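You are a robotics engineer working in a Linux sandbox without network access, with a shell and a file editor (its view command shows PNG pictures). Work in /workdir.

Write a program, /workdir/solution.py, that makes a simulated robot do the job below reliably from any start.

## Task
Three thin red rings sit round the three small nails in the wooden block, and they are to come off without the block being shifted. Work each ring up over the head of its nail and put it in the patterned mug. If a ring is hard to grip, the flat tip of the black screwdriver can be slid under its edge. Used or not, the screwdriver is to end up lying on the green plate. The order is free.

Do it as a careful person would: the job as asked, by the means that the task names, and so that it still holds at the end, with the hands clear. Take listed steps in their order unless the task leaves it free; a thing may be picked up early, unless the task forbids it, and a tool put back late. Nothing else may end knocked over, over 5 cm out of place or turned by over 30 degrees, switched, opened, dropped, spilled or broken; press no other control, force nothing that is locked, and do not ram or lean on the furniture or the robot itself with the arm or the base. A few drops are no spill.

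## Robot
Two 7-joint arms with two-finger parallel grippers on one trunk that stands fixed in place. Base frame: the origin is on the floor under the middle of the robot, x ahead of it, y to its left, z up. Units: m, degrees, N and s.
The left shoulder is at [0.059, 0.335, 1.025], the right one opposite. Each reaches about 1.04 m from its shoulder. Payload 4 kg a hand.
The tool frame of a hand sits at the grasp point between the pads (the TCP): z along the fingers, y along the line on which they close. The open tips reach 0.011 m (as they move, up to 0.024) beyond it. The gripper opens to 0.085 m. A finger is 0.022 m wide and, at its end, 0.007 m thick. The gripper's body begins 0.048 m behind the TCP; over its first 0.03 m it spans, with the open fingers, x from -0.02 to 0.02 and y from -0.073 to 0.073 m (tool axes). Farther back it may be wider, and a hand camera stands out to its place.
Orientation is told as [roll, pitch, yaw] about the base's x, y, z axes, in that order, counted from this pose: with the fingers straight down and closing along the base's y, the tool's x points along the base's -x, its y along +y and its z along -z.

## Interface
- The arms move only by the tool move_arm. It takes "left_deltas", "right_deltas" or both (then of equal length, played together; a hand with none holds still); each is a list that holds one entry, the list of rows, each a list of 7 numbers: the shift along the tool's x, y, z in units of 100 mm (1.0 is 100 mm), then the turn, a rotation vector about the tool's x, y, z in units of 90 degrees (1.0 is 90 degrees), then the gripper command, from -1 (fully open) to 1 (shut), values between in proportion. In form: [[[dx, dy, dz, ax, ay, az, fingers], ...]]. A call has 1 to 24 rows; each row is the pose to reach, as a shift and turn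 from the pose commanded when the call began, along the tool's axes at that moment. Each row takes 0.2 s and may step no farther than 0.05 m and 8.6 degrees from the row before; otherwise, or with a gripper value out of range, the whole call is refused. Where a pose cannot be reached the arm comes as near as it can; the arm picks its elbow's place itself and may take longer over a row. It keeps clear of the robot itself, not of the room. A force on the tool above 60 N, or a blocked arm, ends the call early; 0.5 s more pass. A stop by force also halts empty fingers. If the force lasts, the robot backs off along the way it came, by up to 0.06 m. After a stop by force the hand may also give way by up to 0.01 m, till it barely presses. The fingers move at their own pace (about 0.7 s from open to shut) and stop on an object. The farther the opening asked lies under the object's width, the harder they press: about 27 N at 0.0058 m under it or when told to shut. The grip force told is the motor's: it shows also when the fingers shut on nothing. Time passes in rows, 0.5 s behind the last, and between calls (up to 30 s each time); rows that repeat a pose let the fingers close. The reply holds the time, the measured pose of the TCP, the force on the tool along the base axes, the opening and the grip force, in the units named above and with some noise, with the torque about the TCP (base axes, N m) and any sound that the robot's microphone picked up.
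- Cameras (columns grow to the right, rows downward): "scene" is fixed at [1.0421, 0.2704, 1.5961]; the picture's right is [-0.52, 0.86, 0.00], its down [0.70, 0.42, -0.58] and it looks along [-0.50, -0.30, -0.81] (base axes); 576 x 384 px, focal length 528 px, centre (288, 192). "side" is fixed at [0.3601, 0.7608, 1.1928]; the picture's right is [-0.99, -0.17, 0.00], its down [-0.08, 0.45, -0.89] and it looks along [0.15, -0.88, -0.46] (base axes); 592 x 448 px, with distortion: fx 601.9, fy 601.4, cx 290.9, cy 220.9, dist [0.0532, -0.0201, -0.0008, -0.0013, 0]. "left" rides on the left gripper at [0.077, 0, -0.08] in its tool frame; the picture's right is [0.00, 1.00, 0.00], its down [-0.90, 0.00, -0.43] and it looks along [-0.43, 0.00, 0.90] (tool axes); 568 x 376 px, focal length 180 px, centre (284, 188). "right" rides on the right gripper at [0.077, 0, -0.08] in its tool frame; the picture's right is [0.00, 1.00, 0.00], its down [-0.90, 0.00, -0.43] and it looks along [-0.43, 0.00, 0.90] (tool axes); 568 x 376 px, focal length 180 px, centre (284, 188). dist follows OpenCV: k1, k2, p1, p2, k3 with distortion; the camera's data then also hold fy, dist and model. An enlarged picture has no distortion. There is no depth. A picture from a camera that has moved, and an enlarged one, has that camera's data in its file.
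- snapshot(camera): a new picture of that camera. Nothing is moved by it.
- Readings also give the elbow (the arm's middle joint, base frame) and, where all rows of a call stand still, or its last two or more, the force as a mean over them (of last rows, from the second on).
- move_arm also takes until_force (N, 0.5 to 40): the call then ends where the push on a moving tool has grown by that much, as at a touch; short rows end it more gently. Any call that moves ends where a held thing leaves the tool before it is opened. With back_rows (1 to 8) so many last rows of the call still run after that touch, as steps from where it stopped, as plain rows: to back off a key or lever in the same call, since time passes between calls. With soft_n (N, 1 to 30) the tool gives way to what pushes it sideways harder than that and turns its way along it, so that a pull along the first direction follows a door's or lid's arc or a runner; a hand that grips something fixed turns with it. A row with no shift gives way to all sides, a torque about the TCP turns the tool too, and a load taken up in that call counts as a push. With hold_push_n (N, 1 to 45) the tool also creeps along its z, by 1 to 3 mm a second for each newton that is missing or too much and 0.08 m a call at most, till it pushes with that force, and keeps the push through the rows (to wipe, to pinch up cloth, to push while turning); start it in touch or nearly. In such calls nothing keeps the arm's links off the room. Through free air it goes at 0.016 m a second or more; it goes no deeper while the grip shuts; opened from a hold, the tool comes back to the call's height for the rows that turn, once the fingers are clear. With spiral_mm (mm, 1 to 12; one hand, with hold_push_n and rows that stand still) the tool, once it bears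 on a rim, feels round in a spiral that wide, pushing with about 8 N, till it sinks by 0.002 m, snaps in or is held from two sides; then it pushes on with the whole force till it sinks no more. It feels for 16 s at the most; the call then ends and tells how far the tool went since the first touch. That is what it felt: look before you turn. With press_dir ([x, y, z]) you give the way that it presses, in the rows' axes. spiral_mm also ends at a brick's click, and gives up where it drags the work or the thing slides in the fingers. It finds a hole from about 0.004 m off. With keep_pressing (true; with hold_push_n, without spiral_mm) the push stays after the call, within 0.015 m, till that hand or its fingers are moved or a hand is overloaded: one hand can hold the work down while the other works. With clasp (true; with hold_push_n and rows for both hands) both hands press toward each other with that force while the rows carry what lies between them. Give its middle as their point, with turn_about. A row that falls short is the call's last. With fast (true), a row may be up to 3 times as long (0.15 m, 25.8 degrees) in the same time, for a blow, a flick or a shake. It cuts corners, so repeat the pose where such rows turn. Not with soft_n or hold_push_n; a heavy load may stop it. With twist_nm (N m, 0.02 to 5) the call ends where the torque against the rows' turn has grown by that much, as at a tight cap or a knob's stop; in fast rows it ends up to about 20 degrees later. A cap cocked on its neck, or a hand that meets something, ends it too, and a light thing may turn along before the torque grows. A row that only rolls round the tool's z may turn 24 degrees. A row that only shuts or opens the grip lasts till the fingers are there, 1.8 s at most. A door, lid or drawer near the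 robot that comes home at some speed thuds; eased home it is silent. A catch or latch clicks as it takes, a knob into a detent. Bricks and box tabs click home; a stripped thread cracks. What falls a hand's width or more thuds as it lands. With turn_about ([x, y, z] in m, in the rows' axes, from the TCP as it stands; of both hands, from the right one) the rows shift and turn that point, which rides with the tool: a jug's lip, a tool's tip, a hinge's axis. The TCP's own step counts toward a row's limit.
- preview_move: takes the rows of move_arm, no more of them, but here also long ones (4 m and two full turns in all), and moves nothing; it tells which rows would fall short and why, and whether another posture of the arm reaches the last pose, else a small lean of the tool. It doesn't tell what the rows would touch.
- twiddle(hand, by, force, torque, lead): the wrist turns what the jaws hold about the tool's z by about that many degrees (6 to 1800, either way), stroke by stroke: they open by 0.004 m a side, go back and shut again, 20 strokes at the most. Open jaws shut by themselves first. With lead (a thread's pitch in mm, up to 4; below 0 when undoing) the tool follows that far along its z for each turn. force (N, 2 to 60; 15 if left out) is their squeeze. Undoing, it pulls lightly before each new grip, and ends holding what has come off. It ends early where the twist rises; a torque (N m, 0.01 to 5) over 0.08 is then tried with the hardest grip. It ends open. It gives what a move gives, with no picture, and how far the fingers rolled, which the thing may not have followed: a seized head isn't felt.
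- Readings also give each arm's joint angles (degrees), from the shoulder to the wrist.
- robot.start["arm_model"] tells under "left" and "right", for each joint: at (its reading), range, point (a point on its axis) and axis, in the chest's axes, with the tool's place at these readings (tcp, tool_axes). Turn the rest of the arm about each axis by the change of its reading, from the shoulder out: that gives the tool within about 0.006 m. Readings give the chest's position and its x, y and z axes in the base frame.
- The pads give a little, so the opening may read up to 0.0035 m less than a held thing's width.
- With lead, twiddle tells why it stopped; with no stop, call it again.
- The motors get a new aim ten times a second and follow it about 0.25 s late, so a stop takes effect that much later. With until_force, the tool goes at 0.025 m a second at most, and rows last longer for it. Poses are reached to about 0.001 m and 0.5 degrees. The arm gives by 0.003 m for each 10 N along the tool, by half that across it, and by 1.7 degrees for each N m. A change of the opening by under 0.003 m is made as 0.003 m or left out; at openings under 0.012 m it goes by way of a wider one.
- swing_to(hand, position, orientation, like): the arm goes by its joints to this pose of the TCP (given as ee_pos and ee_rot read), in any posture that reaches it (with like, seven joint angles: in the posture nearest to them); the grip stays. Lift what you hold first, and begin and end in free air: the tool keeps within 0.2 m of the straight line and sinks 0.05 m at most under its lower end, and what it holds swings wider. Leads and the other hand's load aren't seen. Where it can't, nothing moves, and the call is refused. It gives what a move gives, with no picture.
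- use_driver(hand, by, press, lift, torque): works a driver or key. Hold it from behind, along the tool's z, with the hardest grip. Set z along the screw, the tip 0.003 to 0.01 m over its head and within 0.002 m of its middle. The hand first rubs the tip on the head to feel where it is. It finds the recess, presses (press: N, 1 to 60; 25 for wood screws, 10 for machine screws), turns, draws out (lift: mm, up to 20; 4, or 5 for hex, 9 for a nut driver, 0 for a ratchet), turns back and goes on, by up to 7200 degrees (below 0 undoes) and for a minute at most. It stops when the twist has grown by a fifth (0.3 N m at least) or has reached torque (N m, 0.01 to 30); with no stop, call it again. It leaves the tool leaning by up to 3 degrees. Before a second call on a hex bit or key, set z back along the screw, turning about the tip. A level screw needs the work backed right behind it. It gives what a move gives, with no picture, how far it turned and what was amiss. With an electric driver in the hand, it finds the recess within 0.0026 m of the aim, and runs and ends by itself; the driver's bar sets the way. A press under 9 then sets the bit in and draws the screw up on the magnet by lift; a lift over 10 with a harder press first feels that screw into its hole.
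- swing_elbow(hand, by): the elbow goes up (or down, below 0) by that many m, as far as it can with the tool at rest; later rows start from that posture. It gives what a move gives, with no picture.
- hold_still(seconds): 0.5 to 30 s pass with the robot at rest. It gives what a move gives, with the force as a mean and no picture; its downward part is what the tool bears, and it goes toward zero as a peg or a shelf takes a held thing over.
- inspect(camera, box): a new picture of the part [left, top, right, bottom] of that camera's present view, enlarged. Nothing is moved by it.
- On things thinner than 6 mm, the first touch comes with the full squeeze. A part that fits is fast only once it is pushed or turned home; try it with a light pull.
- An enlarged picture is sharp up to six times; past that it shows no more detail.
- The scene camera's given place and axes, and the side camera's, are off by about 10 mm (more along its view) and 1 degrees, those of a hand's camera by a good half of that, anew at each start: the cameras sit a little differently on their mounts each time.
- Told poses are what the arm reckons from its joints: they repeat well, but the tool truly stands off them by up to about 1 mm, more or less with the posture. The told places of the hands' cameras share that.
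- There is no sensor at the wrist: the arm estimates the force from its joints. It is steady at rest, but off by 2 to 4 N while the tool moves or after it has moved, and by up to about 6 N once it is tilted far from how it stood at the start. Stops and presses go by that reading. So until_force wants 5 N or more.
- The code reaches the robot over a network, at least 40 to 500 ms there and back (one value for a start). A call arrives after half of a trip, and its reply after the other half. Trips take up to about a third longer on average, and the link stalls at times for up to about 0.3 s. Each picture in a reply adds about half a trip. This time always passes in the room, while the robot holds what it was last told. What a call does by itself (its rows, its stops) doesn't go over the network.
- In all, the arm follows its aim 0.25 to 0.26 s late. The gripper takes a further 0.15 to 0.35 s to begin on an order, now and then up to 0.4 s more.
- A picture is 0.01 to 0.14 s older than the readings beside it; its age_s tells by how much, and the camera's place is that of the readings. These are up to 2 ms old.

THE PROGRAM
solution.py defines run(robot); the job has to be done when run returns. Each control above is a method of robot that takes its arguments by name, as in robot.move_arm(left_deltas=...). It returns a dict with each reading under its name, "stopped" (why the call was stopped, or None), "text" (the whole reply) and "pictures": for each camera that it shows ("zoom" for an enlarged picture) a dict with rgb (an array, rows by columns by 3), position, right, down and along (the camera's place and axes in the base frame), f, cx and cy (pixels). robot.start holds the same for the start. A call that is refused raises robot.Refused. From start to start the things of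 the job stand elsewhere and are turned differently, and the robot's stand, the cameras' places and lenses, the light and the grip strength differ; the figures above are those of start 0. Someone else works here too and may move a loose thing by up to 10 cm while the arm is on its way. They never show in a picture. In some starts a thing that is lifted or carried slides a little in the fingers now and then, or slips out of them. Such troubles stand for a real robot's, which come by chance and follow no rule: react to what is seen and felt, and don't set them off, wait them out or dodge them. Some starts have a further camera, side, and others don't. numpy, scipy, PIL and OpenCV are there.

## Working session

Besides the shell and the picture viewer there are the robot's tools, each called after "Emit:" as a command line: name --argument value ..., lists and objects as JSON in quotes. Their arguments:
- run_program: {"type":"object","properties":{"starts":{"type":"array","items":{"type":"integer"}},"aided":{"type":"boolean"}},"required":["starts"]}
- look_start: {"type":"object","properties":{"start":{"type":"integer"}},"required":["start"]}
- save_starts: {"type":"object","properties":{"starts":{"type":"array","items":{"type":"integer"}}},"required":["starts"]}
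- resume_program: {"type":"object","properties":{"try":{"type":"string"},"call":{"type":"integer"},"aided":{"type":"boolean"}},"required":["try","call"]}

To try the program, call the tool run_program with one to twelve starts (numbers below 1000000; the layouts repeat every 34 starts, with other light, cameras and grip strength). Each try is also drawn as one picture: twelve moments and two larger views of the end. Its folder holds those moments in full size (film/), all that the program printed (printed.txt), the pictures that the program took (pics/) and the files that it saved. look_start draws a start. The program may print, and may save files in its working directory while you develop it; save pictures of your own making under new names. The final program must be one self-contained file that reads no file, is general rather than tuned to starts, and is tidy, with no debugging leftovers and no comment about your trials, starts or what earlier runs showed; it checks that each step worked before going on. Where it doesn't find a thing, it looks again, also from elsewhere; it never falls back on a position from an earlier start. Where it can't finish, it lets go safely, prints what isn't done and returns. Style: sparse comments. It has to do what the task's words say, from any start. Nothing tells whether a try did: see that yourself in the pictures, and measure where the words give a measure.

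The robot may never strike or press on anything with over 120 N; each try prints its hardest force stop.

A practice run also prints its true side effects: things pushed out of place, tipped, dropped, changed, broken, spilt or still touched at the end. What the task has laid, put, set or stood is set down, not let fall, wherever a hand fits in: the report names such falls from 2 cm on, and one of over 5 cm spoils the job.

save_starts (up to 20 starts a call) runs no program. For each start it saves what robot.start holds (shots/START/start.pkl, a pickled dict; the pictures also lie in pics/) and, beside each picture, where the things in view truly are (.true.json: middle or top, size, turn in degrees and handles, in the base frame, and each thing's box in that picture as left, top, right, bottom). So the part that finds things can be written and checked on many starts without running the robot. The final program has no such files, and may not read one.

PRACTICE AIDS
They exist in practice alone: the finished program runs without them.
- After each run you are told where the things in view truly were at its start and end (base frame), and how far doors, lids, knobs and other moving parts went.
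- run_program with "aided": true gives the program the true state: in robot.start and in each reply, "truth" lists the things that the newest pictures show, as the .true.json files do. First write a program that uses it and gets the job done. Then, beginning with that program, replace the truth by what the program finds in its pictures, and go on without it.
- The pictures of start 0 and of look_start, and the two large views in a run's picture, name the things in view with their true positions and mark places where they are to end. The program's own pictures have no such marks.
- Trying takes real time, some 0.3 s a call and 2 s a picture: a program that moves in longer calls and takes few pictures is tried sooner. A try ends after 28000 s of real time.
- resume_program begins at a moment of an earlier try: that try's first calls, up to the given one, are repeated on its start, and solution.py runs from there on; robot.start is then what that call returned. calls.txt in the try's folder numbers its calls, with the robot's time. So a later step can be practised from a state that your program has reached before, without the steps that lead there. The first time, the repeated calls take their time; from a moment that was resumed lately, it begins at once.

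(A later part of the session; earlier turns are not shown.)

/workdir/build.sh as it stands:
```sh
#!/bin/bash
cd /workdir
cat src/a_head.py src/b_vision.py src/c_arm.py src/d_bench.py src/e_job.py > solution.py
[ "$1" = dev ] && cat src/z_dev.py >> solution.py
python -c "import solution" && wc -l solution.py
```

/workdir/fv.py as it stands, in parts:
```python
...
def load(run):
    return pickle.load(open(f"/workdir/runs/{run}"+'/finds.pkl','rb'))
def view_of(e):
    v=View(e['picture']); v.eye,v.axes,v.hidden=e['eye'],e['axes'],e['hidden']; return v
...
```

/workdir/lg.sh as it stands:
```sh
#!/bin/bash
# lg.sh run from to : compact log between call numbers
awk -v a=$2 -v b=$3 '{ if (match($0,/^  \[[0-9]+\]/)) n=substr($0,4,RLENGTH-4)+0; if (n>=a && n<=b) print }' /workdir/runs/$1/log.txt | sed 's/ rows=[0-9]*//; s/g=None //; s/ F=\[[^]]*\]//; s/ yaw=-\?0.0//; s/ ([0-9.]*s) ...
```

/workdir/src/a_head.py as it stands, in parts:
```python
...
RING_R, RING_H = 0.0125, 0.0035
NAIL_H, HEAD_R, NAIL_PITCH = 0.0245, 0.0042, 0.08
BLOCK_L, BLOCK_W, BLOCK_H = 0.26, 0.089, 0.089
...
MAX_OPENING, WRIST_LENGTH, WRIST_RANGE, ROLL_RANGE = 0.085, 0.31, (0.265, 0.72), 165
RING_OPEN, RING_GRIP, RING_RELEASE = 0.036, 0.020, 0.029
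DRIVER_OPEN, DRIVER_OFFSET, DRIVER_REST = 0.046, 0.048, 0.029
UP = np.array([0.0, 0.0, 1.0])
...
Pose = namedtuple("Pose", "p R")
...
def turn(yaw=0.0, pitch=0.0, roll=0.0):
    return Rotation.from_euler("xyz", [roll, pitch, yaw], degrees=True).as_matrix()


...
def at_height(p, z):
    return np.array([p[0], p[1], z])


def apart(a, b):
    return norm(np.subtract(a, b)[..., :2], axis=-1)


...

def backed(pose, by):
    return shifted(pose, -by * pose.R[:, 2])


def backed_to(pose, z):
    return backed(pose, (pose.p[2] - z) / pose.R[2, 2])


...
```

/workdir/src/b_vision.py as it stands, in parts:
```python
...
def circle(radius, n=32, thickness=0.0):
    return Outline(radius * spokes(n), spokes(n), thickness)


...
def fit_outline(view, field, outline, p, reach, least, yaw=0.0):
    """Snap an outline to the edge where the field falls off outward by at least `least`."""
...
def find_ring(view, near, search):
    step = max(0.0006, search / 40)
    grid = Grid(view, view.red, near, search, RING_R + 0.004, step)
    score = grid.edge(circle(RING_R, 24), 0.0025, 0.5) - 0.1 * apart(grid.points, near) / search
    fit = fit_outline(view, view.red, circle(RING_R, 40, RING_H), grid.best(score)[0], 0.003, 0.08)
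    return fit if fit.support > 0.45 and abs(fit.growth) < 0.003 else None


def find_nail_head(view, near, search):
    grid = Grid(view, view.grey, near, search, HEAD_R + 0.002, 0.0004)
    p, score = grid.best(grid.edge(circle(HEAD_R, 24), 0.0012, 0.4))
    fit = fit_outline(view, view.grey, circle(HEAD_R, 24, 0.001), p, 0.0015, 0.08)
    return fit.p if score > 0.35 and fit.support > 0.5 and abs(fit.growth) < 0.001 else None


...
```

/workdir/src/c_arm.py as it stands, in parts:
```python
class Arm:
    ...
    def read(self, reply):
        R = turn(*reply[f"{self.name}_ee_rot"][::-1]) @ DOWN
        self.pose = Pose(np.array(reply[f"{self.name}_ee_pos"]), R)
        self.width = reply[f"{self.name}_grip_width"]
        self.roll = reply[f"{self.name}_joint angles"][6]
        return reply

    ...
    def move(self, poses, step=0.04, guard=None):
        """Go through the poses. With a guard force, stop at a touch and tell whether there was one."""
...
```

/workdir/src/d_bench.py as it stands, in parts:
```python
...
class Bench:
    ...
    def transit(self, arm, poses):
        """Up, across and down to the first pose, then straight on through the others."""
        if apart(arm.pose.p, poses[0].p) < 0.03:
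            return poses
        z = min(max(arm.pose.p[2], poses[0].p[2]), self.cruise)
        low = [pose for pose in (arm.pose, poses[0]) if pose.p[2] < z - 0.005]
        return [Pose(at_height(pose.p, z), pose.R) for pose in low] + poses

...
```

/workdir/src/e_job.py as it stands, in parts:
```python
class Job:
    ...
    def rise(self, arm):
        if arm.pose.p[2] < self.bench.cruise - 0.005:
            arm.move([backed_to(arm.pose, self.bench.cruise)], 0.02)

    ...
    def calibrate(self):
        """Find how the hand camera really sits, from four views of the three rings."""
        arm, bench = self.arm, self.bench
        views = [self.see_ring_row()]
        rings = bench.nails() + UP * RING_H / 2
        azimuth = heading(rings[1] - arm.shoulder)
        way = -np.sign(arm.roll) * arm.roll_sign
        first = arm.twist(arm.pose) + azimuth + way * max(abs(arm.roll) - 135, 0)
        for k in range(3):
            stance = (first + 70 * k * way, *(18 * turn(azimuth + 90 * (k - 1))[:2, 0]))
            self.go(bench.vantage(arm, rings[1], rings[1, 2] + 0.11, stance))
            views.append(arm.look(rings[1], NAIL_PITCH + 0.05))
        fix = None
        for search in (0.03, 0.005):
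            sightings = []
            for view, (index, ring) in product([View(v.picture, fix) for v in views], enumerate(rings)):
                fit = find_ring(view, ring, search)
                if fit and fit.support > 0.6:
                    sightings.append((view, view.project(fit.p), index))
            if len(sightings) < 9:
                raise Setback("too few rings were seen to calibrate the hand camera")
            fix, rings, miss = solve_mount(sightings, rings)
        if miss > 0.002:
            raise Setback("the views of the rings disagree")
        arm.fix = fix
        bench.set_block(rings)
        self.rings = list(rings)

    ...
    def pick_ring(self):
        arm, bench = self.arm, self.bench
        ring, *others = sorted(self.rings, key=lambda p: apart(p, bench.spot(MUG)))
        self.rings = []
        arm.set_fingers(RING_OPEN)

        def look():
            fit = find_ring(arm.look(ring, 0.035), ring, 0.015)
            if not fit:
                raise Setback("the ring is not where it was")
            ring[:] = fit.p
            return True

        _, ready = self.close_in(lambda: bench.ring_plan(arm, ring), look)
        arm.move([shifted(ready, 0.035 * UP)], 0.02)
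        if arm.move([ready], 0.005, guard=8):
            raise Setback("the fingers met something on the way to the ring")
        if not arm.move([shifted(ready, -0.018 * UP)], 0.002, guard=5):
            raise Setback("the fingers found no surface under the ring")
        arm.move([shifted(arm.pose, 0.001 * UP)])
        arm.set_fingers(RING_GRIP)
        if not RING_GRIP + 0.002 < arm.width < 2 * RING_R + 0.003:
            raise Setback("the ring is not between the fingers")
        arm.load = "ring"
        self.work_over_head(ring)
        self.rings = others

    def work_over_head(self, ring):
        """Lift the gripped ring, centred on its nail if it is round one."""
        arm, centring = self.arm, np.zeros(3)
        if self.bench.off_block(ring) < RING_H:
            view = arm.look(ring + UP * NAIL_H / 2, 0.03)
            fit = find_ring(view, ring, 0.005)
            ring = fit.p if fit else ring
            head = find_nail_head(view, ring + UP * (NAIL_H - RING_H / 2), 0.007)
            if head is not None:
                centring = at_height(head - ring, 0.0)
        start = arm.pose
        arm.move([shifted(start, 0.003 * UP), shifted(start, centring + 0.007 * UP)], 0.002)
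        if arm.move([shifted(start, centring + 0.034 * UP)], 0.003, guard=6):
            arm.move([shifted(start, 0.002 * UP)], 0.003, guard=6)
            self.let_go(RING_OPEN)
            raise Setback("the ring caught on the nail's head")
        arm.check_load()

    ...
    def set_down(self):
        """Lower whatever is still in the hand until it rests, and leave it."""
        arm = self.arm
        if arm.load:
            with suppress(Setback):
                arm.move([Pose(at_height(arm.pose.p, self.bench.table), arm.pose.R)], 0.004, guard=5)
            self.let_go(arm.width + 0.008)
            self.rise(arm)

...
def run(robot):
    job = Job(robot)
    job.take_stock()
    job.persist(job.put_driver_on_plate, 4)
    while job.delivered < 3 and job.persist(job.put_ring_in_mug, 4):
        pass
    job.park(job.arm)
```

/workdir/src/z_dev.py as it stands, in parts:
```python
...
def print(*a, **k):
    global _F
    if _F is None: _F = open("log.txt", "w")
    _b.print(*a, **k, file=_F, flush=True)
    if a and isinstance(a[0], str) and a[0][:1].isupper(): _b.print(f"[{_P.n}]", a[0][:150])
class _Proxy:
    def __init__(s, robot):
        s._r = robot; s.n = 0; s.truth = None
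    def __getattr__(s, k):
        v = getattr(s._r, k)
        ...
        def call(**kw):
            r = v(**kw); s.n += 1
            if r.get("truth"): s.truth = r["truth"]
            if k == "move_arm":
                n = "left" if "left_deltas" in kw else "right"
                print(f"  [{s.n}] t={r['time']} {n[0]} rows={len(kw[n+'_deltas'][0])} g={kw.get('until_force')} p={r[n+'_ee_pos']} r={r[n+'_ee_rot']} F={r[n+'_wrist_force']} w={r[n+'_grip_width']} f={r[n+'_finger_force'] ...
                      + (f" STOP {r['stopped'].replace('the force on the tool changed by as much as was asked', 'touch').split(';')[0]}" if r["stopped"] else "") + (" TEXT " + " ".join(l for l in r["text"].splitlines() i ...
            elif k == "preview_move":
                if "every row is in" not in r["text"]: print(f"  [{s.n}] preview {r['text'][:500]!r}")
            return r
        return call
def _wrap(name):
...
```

```bash
cd /workdir && grep -h -B1 nail_head runs/012_*/log.txt | grep -v "^--" | cut -c1-110
```

```text
  [87] find_ring s=0.005 -> [ 0.6311 -0.0454  0.7548] yaw=-0.0 gr=-0.2 sup=0.50 ERR [1.1 1.6] (0.0s)
  [87] find_nail_head s=0.007 -> [ 0.6327 -0.0483  0.7776] (0.0s)
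  [111] find_ring s=0.005 -> [0.5756 0.0084 0.7548] yaw=0.0 gr=0.4 sup=0.55 ERR [1.6 0.4] (0.0s)
  [111] find_nail_head s=0.007 -> [0.5754 0.0053 0.7776] (0.0s)
  [161] find_ring s=0.005 -> [0.5172 0.0668 0.7548] yaw=-0.0 gr=-0.1 sup=0.55 ERR [0.2 1.8] (0.0s)
  [161] find_nail_head s=0.007 -> [0.5194 0.0658 0.7776] (0.0s)
  [184] find_ring s=0.005 -> [0.5176 0.0678 0.7548] yaw=-0.0 gr=0.3 sup=0.53 ERR [-0.4  1.8] (0.0s)
  [184] find_nail_head s=0.007 -> [0.5185 0.0663 0.7776] (0.0s)
  [70] find_ring s=0.005 -> [ 0.594  -0.0122  0.7498] yaw=0.0 gr=-0.1 sup=0.62 ERR [-0.   0.8] (0.0s)
  [70] find_nail_head s=0.007 -> [ 0.5957 -0.014   0.7726] (0.0s)
  [94] find_ring s=0.005 -> [0.5386 0.0446 0.7498] yaw=-0.0 gr=-0.1 sup=0.68 ERR [0.6 1.6] (0.0s)
  [94] find_nail_head s=0.007 -> [0.5387 0.0422 0.7726] (0.0s)
  [118] find_ring s=0.005 -> [0.482  0.1008 0.7498] yaw=-0.0 gr=-0.4 sup=0.60 ERR [-0.   1.8] (0.0s)
  [118] find_nail_head s=0.007 -> [0.4822 0.0985 0.7726] (0.0s)
  [60] find_ring s=0.005 -> [ 0.3595 -0.4324  0.7484] yaw=0.0 gr=-0.3 sup=0.60 ERR [-0.5 -1.4] (0.0s)
  [60] find_nail_head s=0.007 -> [ 0.3614 -0.4315  0.7712] (0.0s)
  [88] find_ring s=0.005 -> [ 0.3603 -0.35    0.7484] yaw=-0.0 gr=-0.1 sup=0.62 ERR [0.3 0. ] (0.0s)
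  [88] find_nail_head s=0.007 -> [ 0.3595 -0.3514  0.7712] (0.0s)
  [112] find_ring s=0.005 -> [ 0.3599 -0.2699  0.7484] yaw=0.0 gr=-0.2 sup=0.65 ERR [-0.1  0.1] (0.0s)
  [112] find_nail_head s=0.007 -> [ 0.3598 -0.2719  0.7712] (0.0s)
  [119] find_ring s=0.005 -> [0.5733 0.0798 0.75  ] yaw=0.0 gr=-0.2 sup=0.62 ERR [0.3 0.8] (0.0s)
  [119] find_nail_head s=0.007 -> [0.5758 0.0785 0.7727] (0.0s)
  [144] find_ring s=0.005 -> [0.5179 0.1357 0.75  ] yaw=-0.0 gr=0.1 sup=0.60 ERR [0.9 0.7] (0.0s)
  [144] find_nail_head s=0.007 -> [0.5205 0.1338 0.7727] (0.0s)
  [168] find_ring s=0.005 -> [0.6325 0.0237 0.75  ] yaw=0.0 gr=0.0 sup=0.62 ERR [1.5 0.7] (0.0s)
  [168] find_nail_head s=0.007 -> [0.6337 0.0199 0.7727] (0.0s)
  [190] find_ring s=0.005 -> [0.6336 0.0206 0.75  ] yaw=0.0 gr=0.1 sup=0.65 ERR [0.6 1.6] (0.0s)
  [190] find_nail_head s=0.007 -> [0.6337 0.02   0.7727] (0.0s)
  [70] find_ring s=0.005 -> [0.443  0.1351 0.7491] yaw=0.0 gr=0.1 sup=0.70 ERR [-2.   1.1] (0.0s)
  [70] find_nail_head s=0.007 -> [0.4453 0.1338 0.7719] (0.0s)
  [94] find_ring s=0.005 -> [0.5011 0.0785 0.7491] yaw=-0.0 gr=-0.3 sup=0.78 ERR [-0.9  0.5] (0.0s)
  [94] find_nail_head s=0.007 -> [0.5019 0.0771 0.7719] (0.0s)
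  [118] find_ring s=0.005 -> [0.5561 0.0225 0.7491] yaw=-0.0 gr=0.1 sup=0.70 ERR [-1.9  1.5] (0.0s)
  [118] find_nail_head s=0.007 -> [0.5583 0.0204 0.7719] (0.0s)
  [71] find_ring s=0.005 -> [0.5577 0.0212 0.749 ] yaw=-0.0 gr=0.1 sup=0.70 ERR [-1.3  0.2] (0.0s)
  [71] find_nail_head s=0.007 -> [0.5596 0.0203 0.7718] (0.0s)
  [95] find_ring s=0.005 -> [0.5014 0.0792 0.749 ] yaw=-0.0 gr=0.1 sup=0.57 ERR [-0.6  1.2] (0.0s)
  [95] find_nail_head s=0.007 -> [0.502  0.0766 0.7718] (0.0s)
  [119] find_ring s=0.005 -> [0.4454 0.1339 0.749 ] yaw=0.0 gr=-0.1 sup=0.72 ERR [-0.6 -0.1] (0.0s)
  [119] find_nail_head s=0.007 -> [0.4455 0.1331 0.7718] (0.0s)
```

View /workdir/v/fv.png

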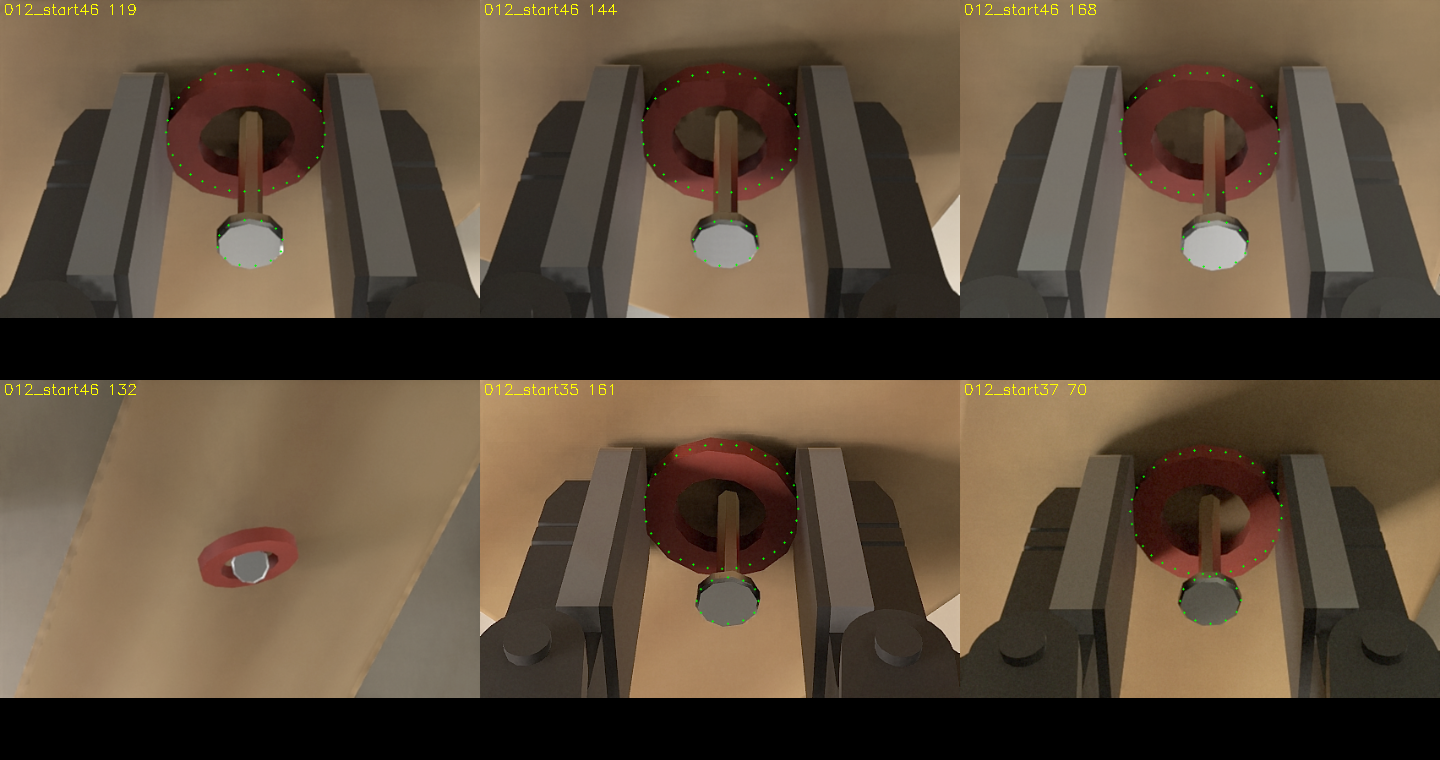

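```bash
cd /workdir && cat > t9.py <<'E'
from fv import *
np.set_printoptions(suppress=True,linewidth=170)
for run in ['012_start35','012_start37','012_start38','012_start46','012_start51','012_start67']:
    L=load(run)
    for e in L:
        if e['name']=='find_nail_head' and e['out'] is not None:
            r=[q for q in L if q['n']==e['n'] and q['name']=='find_ring'][0]
            v=view_of(e); h=np.array(e['out'])
            ns=[t for t in e['truth'] if 'nail' in t['name'] and 'block' not in t['name']]
            t=min(ns,key=lambda t:apart(t['centre'],h)) if ns else None
            rt=min([t for t in e['truth'] if t['name']=='hose washer'],key=lambda t:apart(t['centre'],h))
            ax=at_height(v.eye-h,0); ax/=norm(ax); ay=np.cross(UP,ax); B=np.array([ax,ay])
            # depth of head from its apparent size
            f=fit_outline(v,v.grey,circle(HEAD_R,24,0.001),h,0.0015,0.08)
            print(run[4:],e['n'],'eye z',v.eye[2].round(4),'head err',None if t is None else (B@(h-t['centre'])*1000).round(1),'ring err',(B@(r['out'][0]-rt['centre'])*1000).round(1),'ring true z',rt['centre'][2],rt['foot_top_z'],rt['tilt'],'est z',r['out'][0][2].round(4),'nail',None if t is None else (t['centre'],t['now']),'gr',round(f.growth*1000,2))
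E
python t9.py
```

```text
start35 87 eye z 0.8619 head err [3.3 1.9] ring err [0.5 1.8] ring true z 0.751 [0.747, 0.755] 9 est z 0.7548 nail ([0.629, -0.049, 0.761], 0.0) gr -0.18
start35 111 eye z 0.862 head err [2.4 1.7] ring err [0.1 1.7] ring true z 0.751 [0.748, 0.755] 7 est z 0.7548 nail ([0.573, 0.007, 0.761], 0.0) gr -0.12
start35 161 eye z 0.8618 head err [3.4 1.8] ring err [0.2 1.8] ring true z 0.751 [0.748, 0.754] 5 est z 0.7548 nail ([0.516, 0.064, 0.761], 0.0) gr -0.1
start35 184 eye z 0.8617 head err [2.5 2.3] ring err [-0.4  1.8] ring true z 0.751 [0.747, 0.755] 7 est z 0.7548 nail ([0.516, 0.064, 0.761], 0.0) gr -0.16
start37 70 eye z 0.8565 head err [1.5 0.9] ring err [-0.4  0.7] ring true z 0.75 [0.747, 0.752] 3 est z 0.7498 nail ([0.594, -0.014, 0.761], -0.0) gr -0.22
start37 94 eye z 0.857 head err [1.5 1.1] ring err [-1.   1.3] ring true z 0.75 [0.747, 0.752] 3 est z 0.7498 nail ([0.537, 0.043, 0.761], 0.0) gr -0.16
start37 118 eye z 0.8566 head err [1.  0.8] ring err [-1.6  0.9] ring true z 0.751 [0.748, 0.755] 6 est z 0.7498 nail ([0.481, 0.099, 0.761], 0.0) gr -0.18
start38 60 eye z 0.8508 head err [ 1.6 -1.3] ring err [-0.3 -1.5] ring true z 0.751 [0.748, 0.754] 5 est z 0.7484 nail ([0.36, -0.43, 0.761], -0.0) gr -0.12
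start38 88 eye z 0.8509 head err [ 1.5 -0.1] ring err [-0.1  0.3] ring true z 0.75 [0.747, 0.752] 4 est z 0.7484 nail ([0.36, -0.35, 0.761], 0.0) gr -0.13
start38 112 eye z 0.8508 head err [ 1.9 -0.4] ring err [-0.1 -0.1] ring true z 0.75 [0.747, 0.752] 2 est z 0.7484 nail ([0.36, -0.27, 0.761], 0.0) gr -0.2
start46 119 eye z 0.8381 head err [2.6 1. ] ring err [0.2 0.8] ring true z 0.75 [0.747, 0.753] 6 est z 0.75 nail ([0.573, 0.078, 0.761], 0.0) gr -0.11
start46 144 eye z 0.8382 head err [3.3 1. ] ring err [0.6 1. ] ring true z 0.75 [0.748, 0.753] 3 est z 0.75 nail ([0.517, 0.134, 0.761], 0.0) gr -0.19
start46 168 eye z 0.8382 head err [2.7 0.9] ring err [0.7 1.5] ring true z 0.75 [0.747, 0.753] 4 est z 0.75 nail ([0.631, 0.021, 0.761], -0.0) gr -0.11
start46 190 eye z 0.8386 head err [2.7 1. ] ring err [-0.6  1.6] ring true z 0.75 [0.747, 0.753] 4 est z 0.75 nail ([0.631, 0.021, 0.761], -0.0) gr -0.07
start51 70 eye z 0.8402 head err [ 0.4 -0. ] ring err [-2.3 -0.2] ring true z 0.75 [0.748, 0.753] 3 est z 0.7491 nail ([0.445, 0.134, 0.761], 0.0) gr -0.21
start51 94 eye z 0.8395 head err [ 0.7 -0.6] ring err [-1.  -0.4] ring true z 0.749 [0.747, 0.751] 0 est z 0.7491 nail ([0.502, 0.078, 0.761], -0.0) gr -0.21
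start51 118 eye z 0.8395 head err [ 0.1 -0.9] ring err [-2.3 -0.7] ring true z 0.75 [0.748, 0.753] 3 est z 0.7491 nail ([0.559, 0.021, 0.761], -0.0) gr -0.18
start67 71 eye z 0.852 head err [ 0.7 -0.5] ring err [-1.3 -0.2] ring true z 0.75 [0.747, 0.752] 3 est z 0.749 nail ([0.559, 0.021, 0.761], 0.0) gr -0.11
start67 95 eye z 0.8516 head err [ 1.4 -0.3] ring err [-1.3 -0.2] ring true z 0.75 [0.747, 0.753] 5 est z 0.749 nail ([0.502, 0.078, 0.761], -0.0) gr -0.08
start67 119 eye z 0.8524 head err [1.  0.3] ring err [-0.1 -0.6] ring true z 0.749 [0.747, 0.752] 2 est z 0.749 nail ([0.445, 0.134, 0.761], 0.0) gr -0.14
```

```bash
cd /workdir && ./lg.sh 012_start38 17 52 170 | grep -v "find_block\|find_plate"; for k in driver plate mug block; do echo == $k; python ev.py $k 012_; cp v/fv.png v/fv_$k.png; done
```

```text
  [19] t=21.1 r p=[0.2426, -0.3454, 0.9272] r=[0.3, -0.1, -120.1] w=0.0852 f=0.0 j7=30.2
  [20] find_driver s=0.02 -> [ 0.2544 -0.3094  0.6735] yaw=258.4 gr=-0.5 sup=0.83 ERR [ 0.9 -0.1]
pick_driver []
  [22] t=24.0 r p=[0.2429, -0.3453, 0.9273] r=[0.2, -0.1, -120.2] w=0.0465 f=0.1 j7=30.3
  driver_plan: [ 0.2519 -0.3201  0.6865] stance [-103.    6.   40.]
  [24] t=26.6 r p=[0.2341, -0.435, 0.8244] r=[-4.1, 40.1, -104.7] w=0.0465 f=0.1 j7=76.4
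  [26] find_driver s=0.02 -> [ 0.2559 -0.302   0.6735] yaw=257.9 gr=-0.1 sup=0.69 ERR [2.4 7.3]
  driver_plan: [ 0.2519 -0.3201  0.6865] stance [-103.    6.   40.]
  [28] t=28.8 r p=[0.235, -0.4347, 0.8248] r=[-4.1, 40.0, -104.7] w=0.0465 f=0.1 j7=76.2
  [29] t=34.1 r g=8 p=[0.2446, -0.3631, 0.7381] r=[-4.2, 40.0, -104.7] w=0.0465 f=0.0 j7=61.6
  [30] t=37.1 r g=8 p=[0.2519, -0.3257, 0.6923] r=[-3.6, 39.8, -103.9] w=0.0465 f=0.1 j7=47.5
  [31] t=38.8 r g=6 p=[0.2518, -0.3195, 0.6854] r=[-3.6, 39.8, -104.5] w=0.0465 f=0.1 j7=43.4
  [32] t=40.4 r p=[0.2517, -0.3195, 0.6856] r=[-3.7, 39.8, -104.5] w=0.0333 f=40.9 j7=43.5
  [33] t=42.1 r p=[0.2477, -0.3449, 0.7163] r=[-3.7, 39.8, -104.6] w=0.0333 f=41.2 j7=55.4
lay_driver []
  plate_plan: [ 0.3996 -0.6908  0.7128] stance [150.  35. -20.]
  [35] t=49.2 r p=[0.3497, -0.6559, 0.7386] r=[2.9, 24.9, -173.5] w=0.0333 f=40.7 j7=0.8
  [36] t=51.1 r p=[0.399, -0.6915, 0.7383] r=[0.1, 39.5, 149.8] w=0.0333 f=40.4 j7=2.9
  plate_plan: [ 0.3996 -0.6908  0.7128] stance [150.  35. -20.]
  [39] t=54.9 r g=6 p=[0.3997, -0.6911, 0.7129] r=[-0.3, 39.9, 149.7] w=0.0333 f=40.2 j7=4.4
  [40] t=57.8 r g=5 p=[0.4003, -0.6907, 0.6984] r=[0.3, 39.8, 150.1] w=0.0333 f=40.1 j7=5.4
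  [41] t=59.4 r p=[0.3998, -0.6904, 0.6974] r=[0.1, 39.9, 150.0] w=0.0459 f=0.0 j7=5.5
  [42] t=65.7 r p=[0.3186, -0.6456, 0.8106] r=[-0.1, 39.7, 150.3] w=0.0459 f=0.1 j7=107.7
Setback: the right arm fell short.
recover []
  [43] t=66.9 r p=[0.3185, -0.6454, 0.8109] r=[-0.1, 39.7, 150.3] w=0.0459 f=0.1 j7=107.7
  [44] t=67.7 r p=[0.3141, -0.6444, 0.8181] r=[-0.1, 39.7, 150.2] w=0.0459 f=0.0 j7=106.8
locate ['screwdriver']
  [45] t=68.7 r p=[0.3101, -0.6427, 0.8251] r=[-0.7, 39.4, 149.9] w=0.0459 f=0.0 j7=106.8
  vantage: [ 0.3642 -0.6959  0.9277] stance [-180.    0.    0.]
  [47] t=71.7 r p=[0.3643, -0.6939, 0.9289] r=[0.0, 0.2, -179.7] w=0.0459 f=0.1 j7=175.7
  [48] find_driver s=0.02 -> None
pick_ring []
  [50] t=74.2 r p=[0.3644, -0.6938, 0.9276] r=[0.2, 0.1, -179.8] w=0.036 f=0.1 j7=175.4
  ring_plan: [ 0.3609 -0.4307  0.7778] stance [170.   0.   0.]
  [52] t=76.8 r p=[0.3606, -0.4306, 0.8245] r=[0.4, -0.4, 169.8] w=0.036 f=0.0 j7=113.0
== driver
012_35 26 0.02 MISS
012_35 44 0.02 MISS
012_37 20 0.02 MISS
012_37 26 0.02 MISS
012_37 44 0.02 MISS
012_38 26 0.02 ERR [-7.6  0.9] 0 [-1.000e-04  6.897e-01]
012_38 48 0.02 MISS
012_46 44 0.02 MISS
012_51 44 0.02 MISS
012_67 26 0.02 MISS
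012_67 45 0.02 MISS
13 err/support/growth percentiles 0 5 50 95 100
 [[ 0.52  0.75  1.63  4.56  7.68]
 [ 0.62  0.62  0.72  0.83  0.83]
 [-1.12 -0.97 -0.73 -0.18 -0.14]]
== plate
012_46 21 0.02 MISS
012_46 39 0.02 MISS
012_46 57 0.02 MISS
012_46 78 0.02 MISS
15 err/support/growth percentiles 0 5 50 95 100
 [[ 0.52  0.79  1.96  4.71  7.1 ]
 [ 0.37  0.46  0.67  1.    1.  ]
 [-3.65 -2.7  -1.12 -0.27  0.12]]
== mug
012_35 134 0.02 ERR [-0.6  3.6] -13 [-0.0017  0.5417]
012_35 147 0.02 MISS
012_35 171 0.02 MISS
012_37 100 0.02 ERR [0.3 3.5] -116 [-4.000e-04  6.667e-01]
012_37 124 0.02 ERR [0.5 3.6] -116 [-5.000e-04  6.667e-01]
012_46 220 0.02 MISS
012_46 253 0.02 MISS
012_46 271 0.02 MISS
012_46 285 0.02 MISS
012_46 311 0.02 MISS
012_46 317 0.02 MISS
39 err/support/growth percentiles 0 5 50 95 100
 [[ 0.1   0.46  1.41  3.49  3.69]
 [ 0.52  0.56  0.67  0.85  0.88]
 [-1.67 -0.71 -0.42  0.3   0.41]]
== block
012_35 25 0.02 MISS
012_35 127 0.02 MISS
012_46 61 0.02 MISS
012_46 252 0.02 MISS
012_46 316 0.02 MISS
012_51 25 0.02 MISS
31 err/support/growth percentiles 0 5 50 95 100
 [[ 0.03  0.19  1.2   2.61  5.49]
 [ 0.52  0.54  0.78  0.98  1.  ]
 [-1.93 -1.58 -0.85 -0.41 -0.27]]
```

View /workdir/v/fv_driver.png

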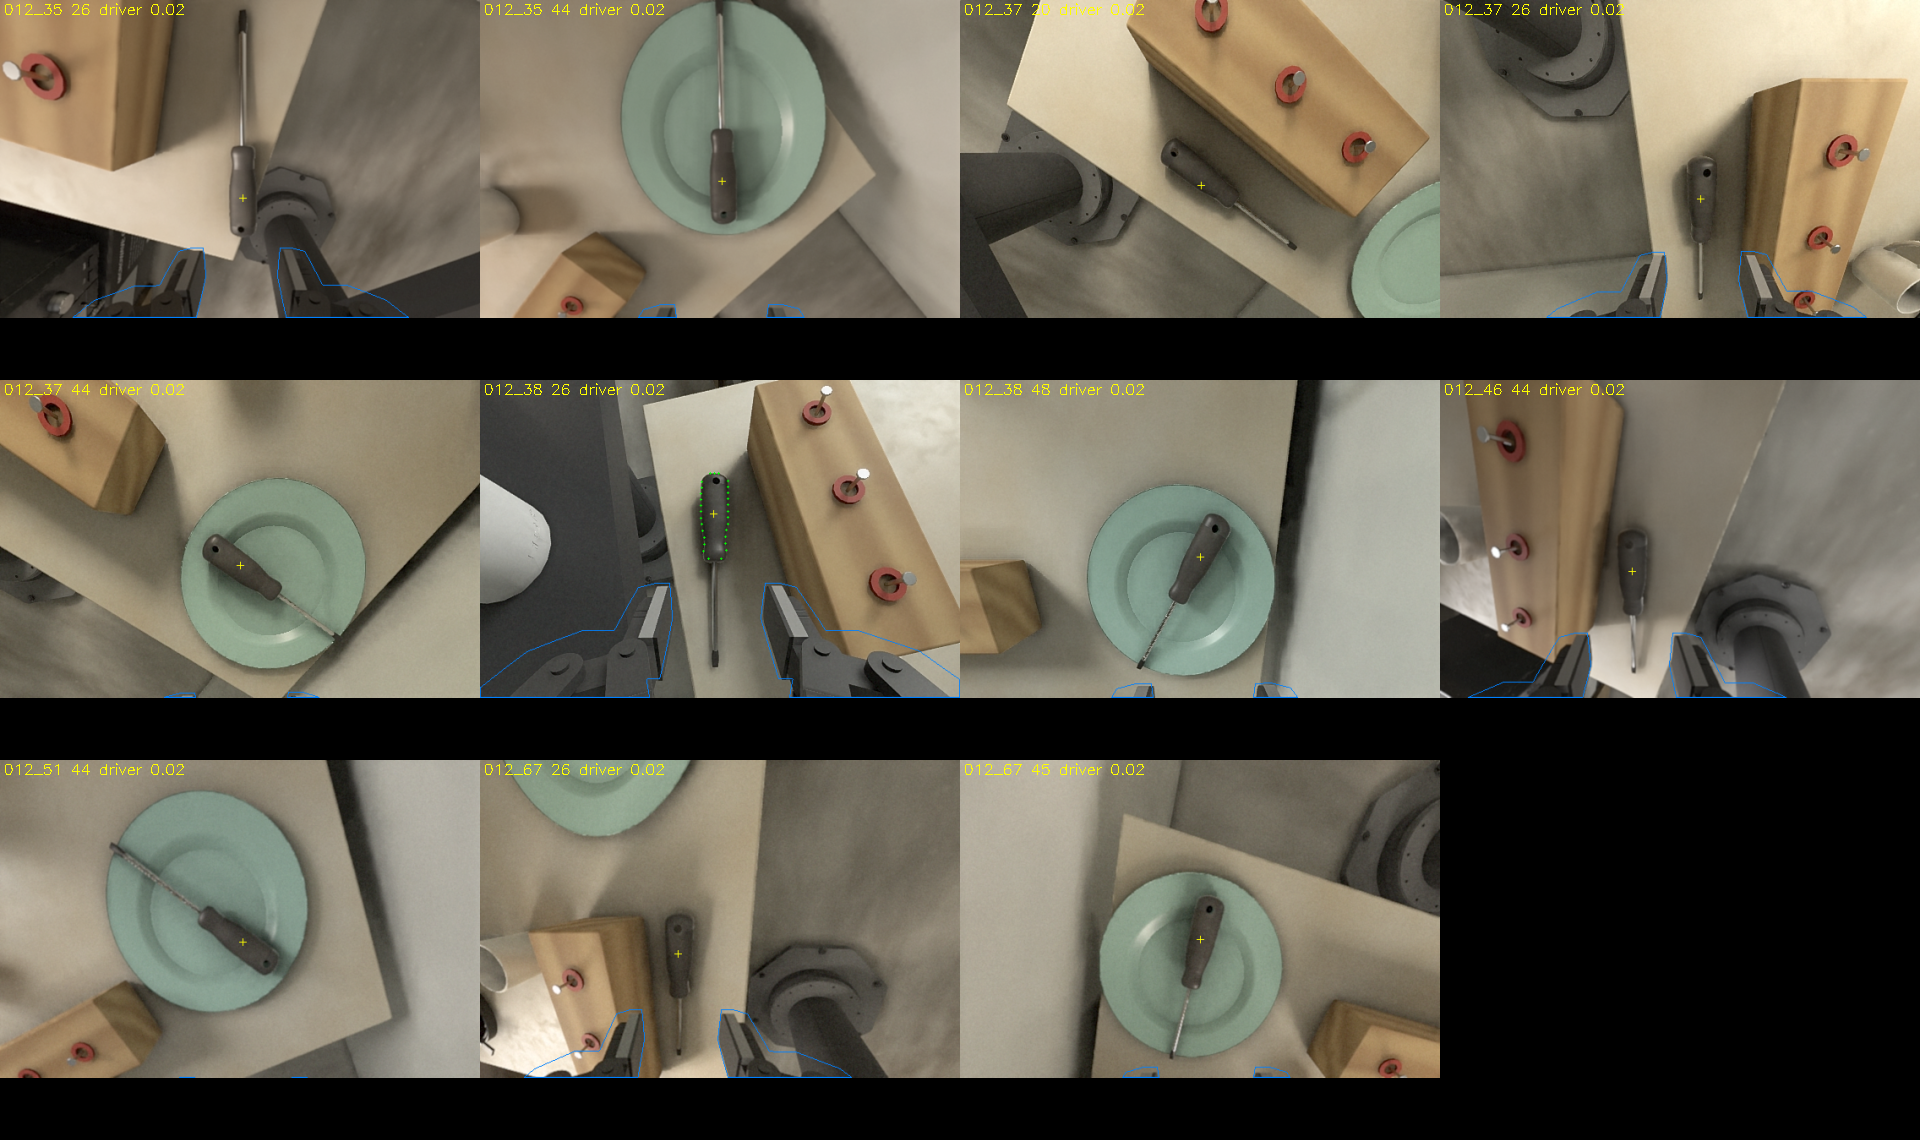

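```bash
cd /workdir && python - <<'E'
p='src/a_head.py'; s=open(p).read()
s=s.replace("NAIL_H, HEAD_R, NAIL_PITCH = 0.0245,","NAIL_H, HEAD_R, NAIL_PITCH = 0.0235,")
open(p,'w').write(s)
p='src/e_job.py'; s=open(p).read()
s=s.replace("stance = (first + 70 * k * way, *(18 * turn(azimuth + 90 * (k - 1))[:2, 0]))",
 "# The lean swings against the yaw, so that each view tilts the hand in another way.\n            stance = (first + 70 * k * way, *(18 * turn(azimuth - 60 * (k - 1) * way)[:2, 0]))")
s=s.replace("            arm.move([backed_to(arm.pose, self.bench.cruise)], 0.02)",
"""            ways = [backed_to(arm.pose, self.bench.cruise)], [raised_to(arm.pose, self.bench.cruise)]
            arm.move(min(ways, key=arm.effort), 0.02)""")
s=s.replace("-0.018 * UP","-0.024 * UP")
s=s.replace('''            fit = find_ring(view, ring, 0.005)
            ring = fit.p if fit else ring
            head = find_nail_head(view, ring + UP * (NAIL_H - RING_H / 2), 0.007)
            if head is not None:
                centring = at_height(head - ring, 0.0)''','''            fit = find_ring(view, ring + UP * RING_RIDE, 0.005)
            head = find_nail_head(view, ring + UP * (NAIL_H - RING_H / 2), 0.008)
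            if head is not None:
                centring = at_height(head - (fit.p if fit else ring), 0.0)''')
s=s.replace("arm.move([Pose(at_height(arm.pose.p, self.bench.table), arm.pose.R)], 0.004, guard=5)","arm.move([raised_to(arm.pose, self.bench.table)], 0.004, guard=5)")
s=s.replace("while job.delivered < 3 and","while job.delivered < 1 and")
open(p,'w').write(s)
p='src/a_head.py'; s=open(p).read()
s=s.replace("RING_OPEN, RING_GRIP, RING_RELEASE = 0.036, 0.020, 0.029","RING_OPEN, RING_GRIP, RING_RELEASE, RING_RIDE = 0.036, 0.020, 0.029, 0.0013")
s=s.replace('''def backed(pose, by):''','''def raised_to(pose, z):
    return Pose(at_height(pose.p, z), pose.R)


def backed(pose, by):''')
open(p,'w').write(s)
p='src/d_bench.py'; s=open(p).read()
s=s.replace("[Pose(at_height(pose.p, z), pose.R) for pose in low]","[raised_to(pose, z) for pose in low]")
open(p,'w').write(s)
p='src/z_dev.py'; s=open(p).read()
s=s.replace('''            if r.get("truth"): s.truth = r["truth"]
''','''            if r.get("truth"):
                s.truth = r["truth"]
                for t in s.truth:
                    if t["name"] in ("mug", "plate", "flat screwdriver", "blocking with nails", "kettle"):
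                        o = s.last.get(t["name"], t)
                        if apart(o["centre"], t["centre"]) > 0.004 and (t["name"] != "flat screwdriver" or abs(t["centre"][2] - o["centre"][2]) < 0.002 and t["centre"][2] < 0.69):
                            print(f"MOVED t={r.get('time')} {t['name']} {o['centre']} {o['yaw']} -> {t['centre']} {t['yaw']}")
                        s.last[t["name"]] = t
''').replace("s.truth = None\n","s.truth = None; s.last = {t['name']: t for t in robot.start.get('truth') or []}\n")
open(p,'w').write(s)
E
./build.sh dev
```

```text
1149 solution.py
```

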